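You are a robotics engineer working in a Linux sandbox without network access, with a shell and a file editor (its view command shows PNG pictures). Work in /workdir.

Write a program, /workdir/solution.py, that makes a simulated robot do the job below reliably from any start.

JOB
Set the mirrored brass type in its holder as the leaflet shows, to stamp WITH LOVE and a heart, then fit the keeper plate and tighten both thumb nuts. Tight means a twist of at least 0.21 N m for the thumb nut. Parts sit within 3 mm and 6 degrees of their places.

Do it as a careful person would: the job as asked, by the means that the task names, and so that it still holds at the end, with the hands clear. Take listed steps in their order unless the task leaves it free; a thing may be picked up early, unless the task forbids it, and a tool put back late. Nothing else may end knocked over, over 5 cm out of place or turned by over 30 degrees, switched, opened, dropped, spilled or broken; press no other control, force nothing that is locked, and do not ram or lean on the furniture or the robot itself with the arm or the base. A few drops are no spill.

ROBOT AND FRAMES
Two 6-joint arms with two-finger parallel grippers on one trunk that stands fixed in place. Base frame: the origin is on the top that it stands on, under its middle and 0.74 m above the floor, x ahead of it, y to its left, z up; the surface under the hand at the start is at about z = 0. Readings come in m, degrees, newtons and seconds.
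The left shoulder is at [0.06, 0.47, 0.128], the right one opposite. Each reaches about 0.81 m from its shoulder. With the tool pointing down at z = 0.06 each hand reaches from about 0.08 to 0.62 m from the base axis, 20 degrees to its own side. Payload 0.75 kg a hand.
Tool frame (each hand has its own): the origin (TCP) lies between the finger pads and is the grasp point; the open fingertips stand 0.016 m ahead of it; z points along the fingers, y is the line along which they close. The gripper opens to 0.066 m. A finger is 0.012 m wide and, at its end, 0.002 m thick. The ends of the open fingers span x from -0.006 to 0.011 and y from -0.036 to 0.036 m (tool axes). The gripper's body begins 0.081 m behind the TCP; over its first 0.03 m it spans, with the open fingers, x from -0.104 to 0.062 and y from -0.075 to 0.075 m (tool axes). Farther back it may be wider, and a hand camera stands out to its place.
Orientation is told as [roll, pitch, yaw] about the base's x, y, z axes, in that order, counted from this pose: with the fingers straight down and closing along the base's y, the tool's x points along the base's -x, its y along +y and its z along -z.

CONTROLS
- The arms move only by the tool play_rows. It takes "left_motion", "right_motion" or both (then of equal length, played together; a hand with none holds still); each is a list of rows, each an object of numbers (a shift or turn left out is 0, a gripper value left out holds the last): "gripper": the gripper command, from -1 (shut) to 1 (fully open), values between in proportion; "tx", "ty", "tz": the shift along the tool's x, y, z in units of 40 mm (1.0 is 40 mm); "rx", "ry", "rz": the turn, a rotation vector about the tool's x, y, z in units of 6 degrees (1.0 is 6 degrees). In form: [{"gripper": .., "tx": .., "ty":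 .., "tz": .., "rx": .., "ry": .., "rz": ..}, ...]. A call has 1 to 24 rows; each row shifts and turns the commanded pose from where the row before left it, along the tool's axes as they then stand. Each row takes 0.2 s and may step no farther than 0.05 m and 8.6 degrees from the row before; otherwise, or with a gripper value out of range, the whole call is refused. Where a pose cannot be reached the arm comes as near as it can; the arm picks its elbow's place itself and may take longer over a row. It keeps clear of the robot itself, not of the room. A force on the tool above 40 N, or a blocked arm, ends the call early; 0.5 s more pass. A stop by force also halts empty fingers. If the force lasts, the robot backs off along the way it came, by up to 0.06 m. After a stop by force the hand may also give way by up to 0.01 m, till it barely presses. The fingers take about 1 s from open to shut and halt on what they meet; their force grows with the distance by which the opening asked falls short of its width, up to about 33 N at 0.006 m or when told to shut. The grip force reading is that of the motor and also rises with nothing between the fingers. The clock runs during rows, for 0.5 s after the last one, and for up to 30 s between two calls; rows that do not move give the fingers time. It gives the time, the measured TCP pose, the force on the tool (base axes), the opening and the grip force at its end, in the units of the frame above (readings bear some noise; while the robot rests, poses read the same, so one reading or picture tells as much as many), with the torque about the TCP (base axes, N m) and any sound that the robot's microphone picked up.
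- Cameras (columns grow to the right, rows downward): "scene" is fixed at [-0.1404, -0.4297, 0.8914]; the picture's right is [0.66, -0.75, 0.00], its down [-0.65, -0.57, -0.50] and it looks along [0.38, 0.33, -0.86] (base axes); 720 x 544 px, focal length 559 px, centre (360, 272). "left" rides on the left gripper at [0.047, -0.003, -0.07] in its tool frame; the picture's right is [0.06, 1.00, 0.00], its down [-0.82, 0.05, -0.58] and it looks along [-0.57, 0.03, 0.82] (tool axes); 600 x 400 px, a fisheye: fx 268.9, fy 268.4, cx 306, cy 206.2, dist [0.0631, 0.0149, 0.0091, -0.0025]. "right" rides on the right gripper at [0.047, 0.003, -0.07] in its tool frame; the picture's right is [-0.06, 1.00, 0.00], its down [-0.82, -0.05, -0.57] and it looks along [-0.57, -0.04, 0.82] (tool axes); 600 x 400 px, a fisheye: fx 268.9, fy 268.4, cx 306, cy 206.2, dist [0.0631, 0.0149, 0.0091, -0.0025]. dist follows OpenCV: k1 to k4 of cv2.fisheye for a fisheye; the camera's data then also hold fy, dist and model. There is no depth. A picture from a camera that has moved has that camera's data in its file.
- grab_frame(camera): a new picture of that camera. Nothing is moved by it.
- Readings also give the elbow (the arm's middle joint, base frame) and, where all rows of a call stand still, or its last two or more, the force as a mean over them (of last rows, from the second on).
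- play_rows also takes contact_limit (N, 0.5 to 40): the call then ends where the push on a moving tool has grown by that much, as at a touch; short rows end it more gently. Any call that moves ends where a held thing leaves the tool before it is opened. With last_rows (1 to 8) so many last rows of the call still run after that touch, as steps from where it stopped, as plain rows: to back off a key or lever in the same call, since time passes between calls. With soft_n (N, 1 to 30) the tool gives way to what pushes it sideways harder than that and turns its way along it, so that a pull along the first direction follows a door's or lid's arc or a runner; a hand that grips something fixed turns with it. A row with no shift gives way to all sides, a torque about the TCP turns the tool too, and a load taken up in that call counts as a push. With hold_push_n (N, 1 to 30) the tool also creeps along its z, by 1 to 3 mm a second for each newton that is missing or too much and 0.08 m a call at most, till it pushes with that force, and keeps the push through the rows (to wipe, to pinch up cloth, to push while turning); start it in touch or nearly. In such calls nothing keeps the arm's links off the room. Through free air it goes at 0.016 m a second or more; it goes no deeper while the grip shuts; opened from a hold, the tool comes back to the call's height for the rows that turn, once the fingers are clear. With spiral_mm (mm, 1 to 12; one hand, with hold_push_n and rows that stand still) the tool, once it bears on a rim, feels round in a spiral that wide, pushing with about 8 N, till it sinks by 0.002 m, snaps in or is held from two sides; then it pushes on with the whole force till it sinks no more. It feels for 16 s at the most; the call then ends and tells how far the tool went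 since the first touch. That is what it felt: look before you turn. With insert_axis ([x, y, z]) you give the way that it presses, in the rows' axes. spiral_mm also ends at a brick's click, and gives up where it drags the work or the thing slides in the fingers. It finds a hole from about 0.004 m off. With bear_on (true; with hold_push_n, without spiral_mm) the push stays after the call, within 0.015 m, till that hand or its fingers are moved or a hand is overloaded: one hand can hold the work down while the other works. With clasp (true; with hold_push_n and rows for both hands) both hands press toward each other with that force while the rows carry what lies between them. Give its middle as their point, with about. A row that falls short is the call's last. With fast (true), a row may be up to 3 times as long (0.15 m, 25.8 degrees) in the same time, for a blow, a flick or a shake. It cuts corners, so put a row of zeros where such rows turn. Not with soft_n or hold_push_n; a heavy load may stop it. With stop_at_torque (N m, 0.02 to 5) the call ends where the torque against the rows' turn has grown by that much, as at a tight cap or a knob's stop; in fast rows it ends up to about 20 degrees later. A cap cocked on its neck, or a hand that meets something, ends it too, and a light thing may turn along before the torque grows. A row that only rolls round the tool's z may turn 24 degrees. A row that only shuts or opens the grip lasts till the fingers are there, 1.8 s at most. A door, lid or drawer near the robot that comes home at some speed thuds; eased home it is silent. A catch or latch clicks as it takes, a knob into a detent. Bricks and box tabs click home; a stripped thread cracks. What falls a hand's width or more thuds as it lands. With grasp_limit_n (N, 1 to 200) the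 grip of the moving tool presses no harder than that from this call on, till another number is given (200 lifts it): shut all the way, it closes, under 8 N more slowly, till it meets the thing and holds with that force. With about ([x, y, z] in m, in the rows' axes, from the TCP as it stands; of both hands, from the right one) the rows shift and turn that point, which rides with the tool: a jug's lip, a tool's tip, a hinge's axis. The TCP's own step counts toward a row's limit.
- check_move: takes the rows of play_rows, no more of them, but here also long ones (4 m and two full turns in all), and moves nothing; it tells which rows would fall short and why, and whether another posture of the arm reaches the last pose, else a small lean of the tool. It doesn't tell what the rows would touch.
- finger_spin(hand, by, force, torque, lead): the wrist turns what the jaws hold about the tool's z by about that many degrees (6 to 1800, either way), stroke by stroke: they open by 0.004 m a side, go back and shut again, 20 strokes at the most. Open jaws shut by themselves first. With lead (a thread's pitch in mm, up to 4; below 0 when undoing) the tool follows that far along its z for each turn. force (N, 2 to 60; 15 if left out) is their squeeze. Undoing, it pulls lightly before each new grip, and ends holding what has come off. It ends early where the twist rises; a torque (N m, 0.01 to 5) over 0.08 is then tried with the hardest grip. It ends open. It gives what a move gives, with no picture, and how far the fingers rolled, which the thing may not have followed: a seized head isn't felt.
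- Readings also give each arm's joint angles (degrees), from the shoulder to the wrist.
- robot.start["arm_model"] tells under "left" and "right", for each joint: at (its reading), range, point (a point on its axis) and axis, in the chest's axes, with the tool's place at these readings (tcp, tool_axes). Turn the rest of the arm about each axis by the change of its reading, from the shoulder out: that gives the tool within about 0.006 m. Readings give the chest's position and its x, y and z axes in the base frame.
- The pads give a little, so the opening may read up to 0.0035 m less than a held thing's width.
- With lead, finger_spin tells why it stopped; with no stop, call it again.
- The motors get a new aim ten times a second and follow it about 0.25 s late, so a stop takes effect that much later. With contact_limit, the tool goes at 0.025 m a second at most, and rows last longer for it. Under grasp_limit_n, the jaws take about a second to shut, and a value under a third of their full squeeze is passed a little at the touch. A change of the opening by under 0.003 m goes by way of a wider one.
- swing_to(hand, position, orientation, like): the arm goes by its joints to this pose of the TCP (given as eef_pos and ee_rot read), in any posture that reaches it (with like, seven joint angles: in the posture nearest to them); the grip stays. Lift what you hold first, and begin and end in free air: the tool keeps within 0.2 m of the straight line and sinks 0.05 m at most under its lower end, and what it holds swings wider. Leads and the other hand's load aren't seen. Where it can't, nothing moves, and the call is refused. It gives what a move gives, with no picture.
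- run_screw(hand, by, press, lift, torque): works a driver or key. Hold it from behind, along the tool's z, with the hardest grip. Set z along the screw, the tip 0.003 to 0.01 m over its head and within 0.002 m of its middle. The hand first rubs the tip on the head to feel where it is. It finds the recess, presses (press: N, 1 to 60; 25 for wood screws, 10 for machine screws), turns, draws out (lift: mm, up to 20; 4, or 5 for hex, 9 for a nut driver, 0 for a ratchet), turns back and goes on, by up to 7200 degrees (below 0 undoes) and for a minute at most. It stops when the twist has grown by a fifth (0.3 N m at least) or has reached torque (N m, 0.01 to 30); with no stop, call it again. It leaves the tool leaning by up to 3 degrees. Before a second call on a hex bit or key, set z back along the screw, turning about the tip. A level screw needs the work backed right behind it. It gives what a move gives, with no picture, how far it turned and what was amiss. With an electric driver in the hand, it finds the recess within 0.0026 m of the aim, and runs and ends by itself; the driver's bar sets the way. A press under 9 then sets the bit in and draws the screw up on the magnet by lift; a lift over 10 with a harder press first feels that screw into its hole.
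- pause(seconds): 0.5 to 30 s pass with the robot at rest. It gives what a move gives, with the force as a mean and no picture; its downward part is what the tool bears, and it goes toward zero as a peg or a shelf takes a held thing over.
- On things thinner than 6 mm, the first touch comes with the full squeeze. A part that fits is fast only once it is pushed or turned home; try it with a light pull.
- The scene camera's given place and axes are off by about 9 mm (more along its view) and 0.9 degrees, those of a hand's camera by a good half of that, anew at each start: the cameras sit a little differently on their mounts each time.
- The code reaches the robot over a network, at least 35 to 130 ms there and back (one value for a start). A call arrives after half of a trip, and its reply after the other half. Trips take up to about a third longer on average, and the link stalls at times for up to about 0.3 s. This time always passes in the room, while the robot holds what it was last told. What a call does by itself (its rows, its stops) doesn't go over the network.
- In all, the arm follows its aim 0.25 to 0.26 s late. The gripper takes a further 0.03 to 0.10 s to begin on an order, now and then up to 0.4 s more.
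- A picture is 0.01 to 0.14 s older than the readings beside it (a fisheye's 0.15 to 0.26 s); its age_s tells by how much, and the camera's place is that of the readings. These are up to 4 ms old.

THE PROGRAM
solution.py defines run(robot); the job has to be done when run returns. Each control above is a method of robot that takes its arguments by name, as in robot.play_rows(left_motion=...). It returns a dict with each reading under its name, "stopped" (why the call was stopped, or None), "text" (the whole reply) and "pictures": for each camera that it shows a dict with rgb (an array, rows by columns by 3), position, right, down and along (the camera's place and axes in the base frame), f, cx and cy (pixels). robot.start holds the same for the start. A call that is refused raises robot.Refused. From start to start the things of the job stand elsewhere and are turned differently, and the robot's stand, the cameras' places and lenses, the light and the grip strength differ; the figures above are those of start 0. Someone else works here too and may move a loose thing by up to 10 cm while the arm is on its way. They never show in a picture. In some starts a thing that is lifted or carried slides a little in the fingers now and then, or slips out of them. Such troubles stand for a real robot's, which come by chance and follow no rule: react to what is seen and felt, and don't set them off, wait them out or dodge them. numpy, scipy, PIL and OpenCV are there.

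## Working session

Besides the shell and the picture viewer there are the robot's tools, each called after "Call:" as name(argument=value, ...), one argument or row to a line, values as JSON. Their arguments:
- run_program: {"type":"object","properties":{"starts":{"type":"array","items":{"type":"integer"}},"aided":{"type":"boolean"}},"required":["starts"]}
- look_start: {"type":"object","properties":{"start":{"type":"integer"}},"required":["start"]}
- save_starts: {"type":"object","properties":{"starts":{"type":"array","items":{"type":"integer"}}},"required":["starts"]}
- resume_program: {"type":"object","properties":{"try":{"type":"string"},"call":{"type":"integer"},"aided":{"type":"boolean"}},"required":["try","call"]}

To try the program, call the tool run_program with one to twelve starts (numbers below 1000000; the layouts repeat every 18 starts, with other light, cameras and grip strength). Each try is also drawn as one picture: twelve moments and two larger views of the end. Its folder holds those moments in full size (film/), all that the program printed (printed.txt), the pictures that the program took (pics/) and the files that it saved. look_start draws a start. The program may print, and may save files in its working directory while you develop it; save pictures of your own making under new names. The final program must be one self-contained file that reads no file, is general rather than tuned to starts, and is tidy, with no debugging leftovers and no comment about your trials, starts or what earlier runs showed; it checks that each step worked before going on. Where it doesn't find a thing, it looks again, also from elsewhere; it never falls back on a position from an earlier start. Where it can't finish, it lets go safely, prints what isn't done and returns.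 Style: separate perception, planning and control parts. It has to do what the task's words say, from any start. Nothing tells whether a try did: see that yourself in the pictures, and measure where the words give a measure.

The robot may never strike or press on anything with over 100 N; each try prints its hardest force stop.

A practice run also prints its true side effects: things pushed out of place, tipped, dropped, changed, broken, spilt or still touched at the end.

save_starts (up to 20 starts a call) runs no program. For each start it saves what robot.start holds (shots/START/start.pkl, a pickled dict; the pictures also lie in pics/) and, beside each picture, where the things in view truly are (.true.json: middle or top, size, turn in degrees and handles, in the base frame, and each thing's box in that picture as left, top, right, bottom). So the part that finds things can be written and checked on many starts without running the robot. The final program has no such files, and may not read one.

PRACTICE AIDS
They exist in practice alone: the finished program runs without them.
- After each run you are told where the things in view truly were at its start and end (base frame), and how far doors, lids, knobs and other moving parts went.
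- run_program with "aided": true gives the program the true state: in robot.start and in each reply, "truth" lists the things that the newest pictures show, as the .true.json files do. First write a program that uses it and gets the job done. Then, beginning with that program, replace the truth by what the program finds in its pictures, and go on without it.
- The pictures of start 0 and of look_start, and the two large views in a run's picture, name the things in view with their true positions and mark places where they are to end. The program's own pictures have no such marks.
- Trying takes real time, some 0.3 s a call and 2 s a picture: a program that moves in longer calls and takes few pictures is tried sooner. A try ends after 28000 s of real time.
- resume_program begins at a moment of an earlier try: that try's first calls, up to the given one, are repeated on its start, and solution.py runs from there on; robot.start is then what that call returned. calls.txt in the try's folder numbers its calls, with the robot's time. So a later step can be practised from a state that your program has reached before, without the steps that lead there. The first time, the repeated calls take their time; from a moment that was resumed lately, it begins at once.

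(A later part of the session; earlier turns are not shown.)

```bash
cd /workdir; wc -l src/*.py; cat dev/build.sh; cat dev/ed.py
```

```text
   181 src/a_geometry.py
   235 src/b_models.py
   251 src/c_vision.py
   149 src/d_calibrate.py
   395 src/e_things.py
   339 src/f_world.py
   353 src/g_plan.py
   155 src/m_control.py
   505 src/n_skills.py
   205 src/p_job.py
  2768 total
#!/bin/sh
# usage: build.sh [dev main]   (without: the final program)
cd /workdir; if [ -n "$1" ]; then cat src/[a-y]_*.py dev/hooks.py dev/$1 > solution.py; else cat src/[a-y]_*.py > solution.py; fi; python3 -m py_compile solution.py && rm -rf __pycache__ && wc -l solution.py
def sub(f,a,b,cnt=1):
    s=open(f).read(); assert s.count(a)>=1,(f,a); open(f,'w').write(s.replace(a,b,cnt))
def between(f,a,b,new):
    s=open(f).read(); i=s.index(a); j=s.index(b,i) if b else len(s); open(f,'w').write(s[:i]+new+s[j:])
B,C,D,T,F,G,M,N,P=(f'/workdir/src/{x}.py' for x in('b_models','c_vision','d_calibrate','e_things','f_world','g_plan','m_control','n_skills','p_job'))
```

```bash
cd /workdir; cat src/p_job.py
```

```text
# ======================================================================================
# The job
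# ======================================================================================

def explore(rig):
    """Calibrates the arms and finds everything on the table, if need be from other heights too."""
    eyes = [hand.eye for hand in rig.hands]
    for lift in 0, 30 * MM, 15 * MM:
        for eye in eyes:
            eye.set(np.zeros(18))
        pictures = survey(rig, lift)
        poses = calibrate(eyes, pictures)
        leaflet = find_leaflet(pictures, poses["board"]) if poses else None
        if leaflet is not None:
            world = World(poses, leaflet, [apply(eye.base, eye.linkage.shoulder) for eye in eyes])
            world.take_stock(pictures)
            return world
    raise Setback("the board, the holder, the keeper and the leaflet were not all found")


def turned(seat, angles):
    return [seat @ pose(rot_z(angle * DEG)) for angle in angles]


class Job(Fitter):
    """Decides step by step what is to be done next, and makes up for setbacks."""

    def __init__(self, rig, world):
        super().__init__(rig, world)
        self.missing = []  # things that have to be looked for
        self.surveys = 0

    def undone(self):
        world = self.world
        return ([f"set {name}" for name in ROW[len(world.row):]] + ["fit the keeper"] * (not world.fitted)
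                + ["tighten a nut"] * (2 - len(world.tight)))

    def work(self):
        setbacks = 0
        for _ in range(160):
            if not self.undone() or setbacks > 35 or self.surveys > 5:
                return
            try:
                self.step()
            except Setback as setback:
                print(f"Setback: {setback}")
                log('SETBACK', setback)
                setbacks += 1
                self.missing += [setback.thing] if isinstance(setback, Missing) else []

    def step(self):
        world = self.world
        loose_nuts = [nut for nut in world.fitted[1:] if nut not in world.tight]
        if any(hand.held for hand in self.hands):
            self.put_away()
        elif self.missing:
            self.search(self.missing.pop())
        elif self.row_checks:
            self.row_checks -= 1
            self.even_row()
            self.row_checks = 0
        elif len(world.row) < len(ROW):
            name = ROW[len(world.row)]
            seats = turned(slot_pose(len(world.row)), (0, 180) if name in SYMMETRIC else (0,))
            if world.strays:
                self.clear_away(max(world.strays, key=lambda block: block.middle[2]), seats)
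            else:
                self.fetch(name, self.choose_block(name), seats, self.set_block)
        elif not world.fitted:
            self.find_keeper()
            self.fetch("keeper", world.keeper, turned(shift(0, 0, RAIL_TOP), (0, 180)), self.fit_keeper)
        elif loose_nuts:
            self.tighten(loose_nuts[0])
        elif len(world.nuts + world.fitted[1:]) < 2:
            self.look_over()
        else:
            self.fetch_nut(max(world.nuts[::-1], key=lambda nut: world.ground(nut.middle) > 12 * MM))

    def fetch_nut(self, nut):
        """Takes a nut toward the free stud, or the nearer one."""
        world = self.world
        if not nut.standing and not nut.sure:
            return self.inspect_nut(nut)
        side = -world.seat(world.fitted[1])[1, 3] if world.fitted[1:] else world.seat(nut)[1, 3]
        stud = shift(0, math.copysign(STUD_OFFSET, side), STUD_TOP)
        self.fetch("nut", nut, turned(stud, range(0, 360, 30)), self.start_nut)

    def choose_block(self, name):
        """The block that is the one wanted, or else the one that most likely is."""
        def doubt(block):
            if block.name == name:
                return 0 if block.sure else 1
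            if block.name is None:
                return 2 if block.standing else 3
            return 5 if block.sure else 4

        block = min(self.world.blocks[::-1], key=doubt, default=None)
        return block if block and doubt(block) < 5 else None

    def planner(self, thing, seats):
        return Planner(self.world, self.hands, thing, [self.world.holder.pose @ seat for seat in seats])

    def reach_for(self, thing, seats, least_rests=0):
        """Brings a hand over a thing; gives the Move to take it, or None if it has to be planned anew."""
        move = self.planner(thing, seats).plan(least_rests)
        if not move:
            raise Missing(thing, "cannot be taken")
        old = thing.pose
        move = self.approach(move)
        log('approach', thing.name, thing.sure, bool(move), step_between(old, thing.pose)/([MM]*3+[DEG]*3))
        return move

    def take(self, move, seats, least_rests=0):
        """Picks a thing up; gives where it is to go next, and whether that is one of the seats."""
        self.pick(move)
        where, final = self.planner(move.grip.thing, seats).place(move.hand, move.hand.held, least_rests)
        if where is None:
            move.hand.failed.append(self.origin @ move.grip.tool)
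            raise Setback("there is no place for the thing in the hand")
        return where, final

    def fetch(self, name, thing, seats, fit):
        """Takes a thing one stage nearer to one of its seats."""
        if thing is None:
            return self.look_over()
        move = self.reach_for(thing, seats)
        if thing in self.world.blocks and thing.standing and not thing.sure:
            self.read_closely(thing)
        elif move and (thing.name == name or not thing.standing):
            where, final = self.take(move, seats)
            if final:
                fit(move.hand, inverse(self.world.holder.pose) @ where)
            else:
                self.put_down(move.hand, where)

    def clear_away(self, block, seats):
        """Takes a block that has fallen on the holder to a rest on the table."""
        move = self.reach_for(block, seats, 1)
        if move:
            self.row_checks = 2
            self.put_down(move.hand, self.take(move, seats, 1)[0])

    def read_closely(self, block):
        pictures = block.views[-1:] + self.look_at(block.middle + 15 * MM * UP, 2, 0.13)
        lead = self.world.name_block(block, pictures)
        log('read closely', block.name, lead)
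        if block.name is None:
            raise Missing(block, "cannot be read")
        block.sure = True

    def put_away(self):
        for hand in self.hands:
            if hand.held and hand.held.thing in self.world.row:
                self.let_go(hand, hand.carried)
            elif hand.held:
                hand.rise()
                self.check_hold(hand)
                planner = Planner(self.world, self.hands, hand.held.thing, [self.origin])
                self.put_down(hand, planner.refuge(hand, hand.held, self.origin))

    def search(self, thing):
        """Looks for a thing round the place where it was last known to be."""
        self.world.forget(thing)
        if len(self.world.row) < len(ROW) and length(thing.middle - self.world.holder.middle) < 0.14:
            self.row_checks = 2  # it may have fallen on the row
        if thing in (self.world.holder, self.world.keeper):
            self.look_over()
        else:
            self.world.take_stock(self.look_at(thing.middle, 4, 0.22), around(thing.middle, 0.14))
            for found in self.world.loose:
                found.confirmed = length(found.middle - thing.middle) < 6 * MM
            if thing.shape is NUT and all(length(nut.middle - thing.middle) > 20 * MM for nut in self.world.nuts):
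                self.world.mirages.append(thing)
        log('stock', [(t.name, np.round(t.middle * 1e3).astype(int).tolist(), round(tilt_of(t.pose[:3, 2]) / DEG)) for t in self.world.loose if length(t.middle - thing.middle) < 0.16])

    def look_over(self):
        self.surveys += 1
        for hand in self.hands:
            self.park(hand)
        pictures = survey(self.rig, self.surveys % 3 * 12 * MM)
        self.world.find_bars(pictures)
        self.world.take_stock(pictures)
        log('survey', [(t.name, np.round(t.middle * 1e3).astype(int).tolist(), round(tilt_of(t.pose[:3, 2]) / DEG)) for t in self.world.loose])

    def leave(self):
        """Lets go of what is held and takes both hands clear."""
        for action in [self.put_away] * 2 + [functools.partial(self.park, hand) for hand in self.hands]:
            try:
                action()
            except Setback as setback:
                print(f"Setback: {setback}")


def run(robot):
    rig = Rig(robot)
    try:
        job = Job(rig, explore(rig))
    except Setback as setback:
        print(f"Nothing was done: {setback}")
        return
    job.work()
    job.leave()
    print("Not done: " + ", ".join(job.undone()) if job.undone() else "The job is done.")
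```

```bash
cd /workdir; cat src/f_world.py
```

```text
# ======================================================================================
# Perception: what is where
# ======================================================================================

TABLE = ((-0.06, 0.57), (-0.56, 0.56))
HOLDER_TRUST = stiffness(2 * MM, 0.7 * MM, 0.4 * MM, [0.15 * DEG] * 2, 1.5 * DEG)
PUSHED = stiffness([8 * MM] * 2, 0.5 * MM, [0.2 * DEG] * 2, 4 * DEG)
IN_FINGERS = stiffness(3 * MM, 0.5 * MM, 2 * MM, 3 * DEG, 7 * DEG, 2 * DEG)
PAD = shift(3.5 * MM, 0, 13 * MM)  # where the fingers hold a thing, in the tool frame


def slot_pose(index):
    """The place of a block of the row, in the holder's frame."""
    return shift(0, (index - (len(ROW) - 1) / 2) * PITCH, SLOT_FLOOR)


def gap_between(first, second):
    """By how much two poses of the holder or of the keeper differ at the studs."""
    return length(apply(first, STUDS) - apply(second, STUDS)).max()


class World:
    """The things on the table, as far as they have been seen."""

    def __init__(self, poses, leaflet, feet):
        self.board, self.leaflet = poses["board"], leaflet
        self.holder = Thing(HOLDER, poses["holder"], "holder")
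        self.keeper = Thing(KEEPER, poses["keeper"], "keeper")
        self.anchor = poses["holder"]  # the holder's pose as it was seen from many sides
        self.loose = []  # blocks and nuts that lie about
        self.row = []  # the blocks in the slot, from right to left
        self.fitted = []  # the keeper and the nuts, once they are on the holder
        self.travel = {}  # how far each nut on a stud has yet to run down
        self.tight = []  # the nuts that have been tightened
        self.mirages = []  # what looked like a nut but was none
        self.fixtures = [(self.board, [BOARD] + RESTS), (leaflet, [box(20, 215, -10, 310, x=17)]),
                         (np.eye(4), POST_FOOT), (POST_LEAN, POST)]
        self.fixtures += [(shift(foot[0], foot[1], 0), ARM_FOOT) for foot in feet]

    @property
    def blocks(self):
        return [thing for thing in self.loose if thing.shape is not NUT]

    @property
    def nuts(self):
        return [thing for thing in self.loose if thing.shape is NUT]

    @property
    def strays(self):
        """The loose blocks that lie on the holder."""
        return [block for block in self.blocks
                if (np.abs(apply(inverse(self.holder.pose), block.middle)[:2]) < (24 * MM, 130 * MM)).all()]

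    @property
    def holder_shape(self):
        return CLOSED_HOLDER if self.keeper in self.fitted else OPEN_HOLDER

    def solids(self, without=()):
        """Poses and boxes of everything that may be in the way."""
        things = dict.fromkeys([self.holder, self.keeper] + self.loose + self.row + self.fitted)
        return (self.fixtures + [(self.holder.pose, STUDS)]
                + [(t.pose, t.shape.solid) for t in things if t not in without])

    def ground(self, points):
        """Height of what lies under points: the table, the board, the holder's rails or slot, or the keeper."""
        height = np.zeros(points.shape[:-1])
        for where, top in ((self.board, BOARD[1]), (self.holder.pose, (22 * MM, 128 * MM, RAIL_TOP)),
                           (self.holder.pose, (11 * MM, SLOT_HALF, SLOT_FLOOR)),
                           (self.keeper.pose, (21 * MM, 128 * MM, KEEPER.height))):
            local = apply(inverse(where), points)
            over = (np.abs(local[..., :2]) < top[:2]).all(-1)
            height = np.where(over, points[..., 2] - local[..., 2] + top[2], height)
        return height

    def taken(self, points):
        """Which points lie in grey things or behind the leaflet."""
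        local = apply(inverse(self.leaflet), points)
        result = (local[..., 0] > -8 * MM) & (np.abs(local[..., 1]) < 0.225)
        things = self.nuts + self.mirages + (self.fitted[1:] if self.fitted else [self.holder, self.keeper])
        for where, boxes in self.fixtures[2:] + [(thing.pose, thing.shape.solid) for thing in things]:
            result |= box_distance(apply(inverse(where), points), np.array(boxes)).min(-1) < 11 * MM
        return result

    def forget(self, thing):
        for things in self.loose, self.row, self.fitted:
            if thing in things:
                things.remove(thing)

    def find_bars(self, pictures):
        """Finds the holder and the keeper anew, in case that they have been moved."""
        where = find_bar(pictures, self.holder_shape, self.board, HOLDER_HEIGHTS, hints=[self.anchor])
        if where is None:
            raise Setback("the holder is not to be seen")
        self.anchor = where if where[:3, 0] @ self.anchor[:3, 0] > 0 else where @ pose(rot_z(180 * DEG))
        self.move_holder(self.anchor)
        if self.keeper not in self.fitted:
            found = find_bar(pictures, KEEPER, self.board, KEEPER_HEIGHTS, where, [self.keeper.pose])
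            self.keeper.pose = self.keeper.pose if found is None else found

    def take_stock(self, pictures, area=TABLE):
        """Forgets what the pictures no longer show in an area and adds what is new there."""
        for thing in list(self.loose):
            views = best_views(pictures, thing.middle, 3)
            if views and all(low < v < high for v, (low, high) in zip(thing.middle, area)):
                if not self.refit(thing, views, (5, 2.5), 3 * MM):
                    self.loose.remove(thing)
        for block in find_blocks(pictures, area, self.ground, self.blocks + self.row):
            if not self.taken(block.middle[None])[0] or block.middle[0] < self.leaflet[0, 3] + 0.01:
                self.name_block(block, best_views(pictures, block.middle + 15 * MM * UP, 3))
                self.loose.append(block)
        wanted = 2 - sum(thing.shape is NUT for thing in self.loose + self.fitted)
        for nut in find_nuts(pictures, area, self.ground, self.taken)[:wanted] if wanted > 0 else []:
            self.add_nut(nut)

    def add_nut(self, nut):
        """Notes a nut that has been seen, on a stud or lying about."""
        self.forget(nut)
        local = inverse(self.holder.pose) @ nut.pose
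        aside = length(np.abs(local[:2, 3]) - (0, STUD_OFFSET))
        if self.fitted and aside / (11 * MM) + tilt_of(local[:3, 2]) / (30 * DEG) < 1:
            self.fitted.append(nut)
            self.travel[nut] = np.clip(local[2, 3] - KEEPER_TOP, 0, THREAD_LENGTH)
        else:
            self.loose.append(nut)

    def refit(self, thing, pictures, reaches, within):
        """Fits a loose thing anew; false if it is not seen within this distance of its place."""
        near = [t for t in self.loose if t is not thing and length(t.middle - thing.middle) < 60 * MM]
        views = [p.without([t for t in near if length(t.middle - p.camera[:3, 3])
                            < length(thing.middle - p.camera[:3, 3])]) for p in pictures]
        trial = copy.copy(thing)
        if thing.shape is NUT:
            trial.pose, merit = fit_nut(views, [thing.pose], square(within, 1 * MM), ON_TABLE)
            seen = merit > 0.7
        else:
            seen = fit_block(views, trial, reaches, trust_about(thing.pose, ON_TABLE)) > 0.4
        if not seen or length(trial.middle - thing.middle) > within:
            return False
        thing.pose = trial.pose
        return True

    def name_block(self, block, pictures):
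        """Reads the letter of a standing block; gives by how much it beats the next likeliest."""
        if not block.standing or not pictures:
            return 0.0
        if block.shape is BLANK:
            block.name = "blank"
            return 1.0
        readings = read_letter(pictures, block.pose)
        first, second = sorted(readings, key=lambda name: -readings[name][0])[:2]
        block.name = first if readings[first][0] > 0.6 else None
        block.pose = readings[first][1] if block.name else block.pose
        return (readings[first][0] - readings[second][0]) / (1.02 - readings[second][0]) if block.name else 0.0

    def examine(self, thing, picture):
        """Measures a loose thing from close by; false if it is not there."""
        if thing is self.keeper:
            where, share = fit_shape([picture.without(self.loose)], KEEPER, thing.pose, (8, 4, 2), HOLDER_TRUST)
            thing.pose = where if share > 0.5 else thing.pose
            return share > 0.5
        if thing.shape is NUT:
            # From straight above, a collar may give away a nut that is upside down; how it leans hardly shows.
            guesses = [thing.pose] + [flipped(thing.pose)] * (thing.standing and not thing.sure)
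            where, merit = fit_nut([picture], guesses, square(12 * MM, 1.5 * MM), ON_TABLE)
            log('   loose', round(merit, 2), round(tilt_of(thing.pose[:3, 2]) / DEG), round(tilt_of(where[:3, 2]) / DEG))
            seen = merit > (0.8 if thing.standing else 0.55)
            thing.pose = where if seen else thing.pose
            return seen
        name, thing.name = thing.name, None
        there = thing.standing and self.refit(thing, [picture], (9, 4, 2.5), 5 * MM)
        if not there or thing.shape is BLANK:
            others = [block for block in self.blocks + self.row if block is not thing]
            found, area = search_block([picture], thing.middle, self.ground, others)
            if area < 100:
                thing.name = name
                return False
            if length(found.middle - thing.middle) < 9 * MM and thing.views:
                found, _ = search_block([picture] + thing.views, thing.middle, self.ground, others)
            thing.shape, thing.pose, thing.views = found.shape, found.pose, found.views
        thing.views = thing.views + [picture]
        lead = self.name_block(thing, [picture])
        thing.sure = lead > 0.5 or (thing.sure and thing.name == name)
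        self.refit(thing, [picture], (3, 2), 5 * MM)
        return True

    def refit_bar(self, pictures, shape, where):
        """Fits the holder or the keeper, which may have been pushed, to pictures that show both its ends."""
        views = [picture.without(self.loose + self.row + self.fitted[1:]) for picture in pictures]
        return max((fit_shape(views, shape, where @ shift(0, along * MM, 0), (12, 6, 3, 2), PUSHED)
                    for along in (0, 8, -8)), key=lambda fit: fit[1])

    def examine_keeper(self, pictures):
        """Measures the loose keeper; false if it is not there."""
        where, share = self.refit_bar(pictures, KEEPER, self.keeper.pose)
        log('  keeper seen', round(share, 2), step_between(self.keeper.pose, where)/([MM]*3+[DEG]*3))
        if share > 0.6 and gap_between(where, self.keeper.pose) > 1.5 * MM:
            self.keeper.pose = where
        return share > 0.6

    def anchor_holder(self, pictures):
        """Measures the holder from several sides; false if it is not there."""
        where, share = self.refit_bar(pictures, self.holder_shape, self.anchor)
        log('  ANCHOR', round(share, 2), step_between(self.anchor, where)/([MM]*3+[DEG]*3))
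        if share > 0.45 and gap_between(where, self.anchor) > 1.5 * MM:
            self.anchor = where
        self.move_holder(self.anchor)
        return share > 0.45

    def examine_around(self, thing, picture):
        """Measures the blocks next to a thing."""
        for other in self.blocks:
            if other is not thing and length(other.middle - thing.middle) < 45 * MM:
                self.refit(other, [picture], (4, 2.5), 3 * MM)

    def move_holder(self, where):
        change = where @ inverse(self.holder.pose)
        self.holder.pose = where
        for thing in self.row + self.fitted:
            thing.pose = change @ thing.pose

    def examine_holder(self, picture, held=(), wary=False):
        """Measures the open holder from close by; false if it is not there or, to the wary, may have been pushed."""
        def likeness(start):
            return fit_shape(views, OPEN_HOLDER, start, (6, 3, 2), HOLDER_TRUST)[1]

        self.move_holder(self.anchor)
        views = [picture.without([*self.row, *self.loose, *held])]
        where, share = fit_shape(views, HOLDER, self.anchor, (6, 3, 2), HOLDER_TRUST)
        log('  holder', step_between(self.anchor, where)/([MM]*3+[DEG]*3), round(share, 2))
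        for along in (0, 8 * MM, -8 * MM) if wary else ():
            pushed, _ = fit_shape(views, OPEN_HOLDER, self.anchor @ shift(0, along, 0), (20, 10, 5), PUSHED)
            if gap_between(pushed, where) > 2.5 * MM and likeness(pushed) > likeness(where) + 0.04:
                log('  PUSHED?', step_between(self.anchor, pushed)/([MM]*3+[DEG]*3), likeness(pushed), likeness(where))
                return False
        self.move_holder(where if share > 0.33 else self.anchor)
        return share > 0.33

    def pin_holder(self, point):
        """Moves the holder so that the nearer stud is at a point; the other one moves least."""
        x, y, _ = apply(inverse(self.holder.pose), point)
        end = math.copysign(STUD_OFFSET, y)
        self.anchor = self.holder.pose @ pose(rot_z(-x / (2 * end)), (x / 2, y - end, 0))
        self.move_holder(self.anchor)

    def examine_stud(self, picture, seat):
        """Measures the stud whose tip is at a seat; false if it is not there."""
        tip = find_stud(picture, self.holder.pose @ seat)
        if tip is not None:
            self.pin_holder(tip)
        return tip is not None

    def examine_row(self, picture, blocks):
        """Measures blocks in the slot by their letters; gives those that were not seen there."""
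        def measure(block):
            for along in 0, -3 * MM, 3 * MM:
                upright = self.holder.pose @ shift(0, along, 0) @ self.seat(block)
                likeness, where = read_letter([picture], upright, (0,), [block.name])[block.name]
                trial = Thing(LETTER, where, block.name)
                if likeness > (0.8 if along else 0.7) and fit_glyph([picture], trial) > 0.5:
                    block.pose = trial.pose
                    return True
            return False

        return [block for block in blocks if block.shape is LETTER and not measure(block)]

    def row_misses(self, pictures):
        """How far each letter that these pictures show misses its place."""
        misses = {}
        for picture in pictures:
            if self.examine_holder(picture):
                unseen = self.examine_row(picture, self.row)
                log('  misses', *['-' if b in unseen or b.shape is BLANK else f'{self.miss(b) / MM:.1f}' for b in self.row])
                for block in self.row:
                    if block.shape is LETTER and block not in unseen:
                        misses.setdefault(block, []).append(self.miss(block))
        return {block: np.mean(values) for block, values in misses.items()}

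    def examine_nut(self, picture, nut):
        """Measures a nut on its stud; false if it is not seen to sit square there."""
        expected = self.on_stud(nut)
        where, merit = fit_nut([picture], [expected, flipped(expected)], square(7 * MM, 1 * MM), ON_TABLE)
        log('  nut', np.round([merit, where[2, 2]], 2), step_between(expected, where)[:3] / MM)
        seen = merit > 0.8 and where[2, 2] > 0
        if seen:
            self.pin_holder(where[:3, 3])
        nut.pose = self.on_stud(nut)
        return seen

    def on_stud(self, nut):
        """The pose that a nut should have on its stud."""
        stud = math.copysign(STUD_OFFSET, self.seat(nut)[1, 3])
        return self.holder.pose @ shift(0, stud, KEEPER_TOP + max(self.travel[nut], 0))

    def run_down(self, nut, angle):
        """Notes that a nut has been turned clockwise by an angle."""
        before = max(self.travel[nut], 0)
        self.travel[nut] = min(self.travel[nut] - THREAD * angle / (360 * DEG), THREAD_LENGTH)
        nut.pose = nut.pose @ shift(0, 0, max(self.travel[nut], 0) - before)

    def seat(self, block):
        """The pose, in the holder's frame, of a block that stands on the floor of the slot."""
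        local = inverse(self.holder.pose) @ block.pose
        return pose(rot_z(heading(local[:3, 0])), (local[0, 3], local[1, 3], SLOT_FLOOR))

    def miss(self, block):
        """How far a block of the row stands to the left of its place."""
        return self.seat(block)[1, 3] - slot_pose(self.row.index(block))[1, 3]


def examine_held(thing, picture):
    """Measures how a thing sits in the fingers; false if it is not seen there."""
    tool = picture.camera @ inverse(picture.eye.mount)
    trust = trust_about(thing.pose, IN_FINGERS, tool @ PAD)
    if thing.shape is KEEPER:
        # Only its far end is seen, which is too little to tell a small shift along its length.
        trust, fits = trust + stiffness(1, 0.03 * MM, 1, 1, 0.5 * DEG, 1), []
        for along, tip in itertools.product((0, -4, 4, -8, 8), (0, -3, 3)):
            start = thing.pose @ shift(0, along * MM, 0) @ pose(rot_x(tip * DEG))
            where, share = fit_shape([picture], KEEPER, start, (12, 6, 3, 2), trust)
            fits.append((share - 0.05 * (along != 0), where))
        share, where = max(fits, key=lambda fit: fit[0])
        thing.pose = where if share > 0.5 else thing.pose
        return share > 0.5
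    if thing.shape is NUT:
        pad = tool @ PAD
        guesses = [pad @ pose(rot_y(angle * DEG)) @ inverse(pad) @ thing.pose for angle in (0, 14, -14, 28, -28)]
        offsets = np.arange(-8, 9)[:, None] * MM * tool[:3, 0]
        where, merit = fit_nut([picture], guesses, offsets, IN_FINGERS + stiffness([1] * 3, [2 * DEG] * 3), pad)
        log('   nut held', round(merit, 2))
        thing.pose = where if merit > 0.7 else thing.pose
        return merit > 0.7
    for reaches in (7, 3, 2), (20, 12, 6, 3, 2):
        trial = copy.copy(thing)
        if fit_block([picture], trial, reaches, trust) > 0.5:
            thing.pose = trial.pose
            return True
    return False
```

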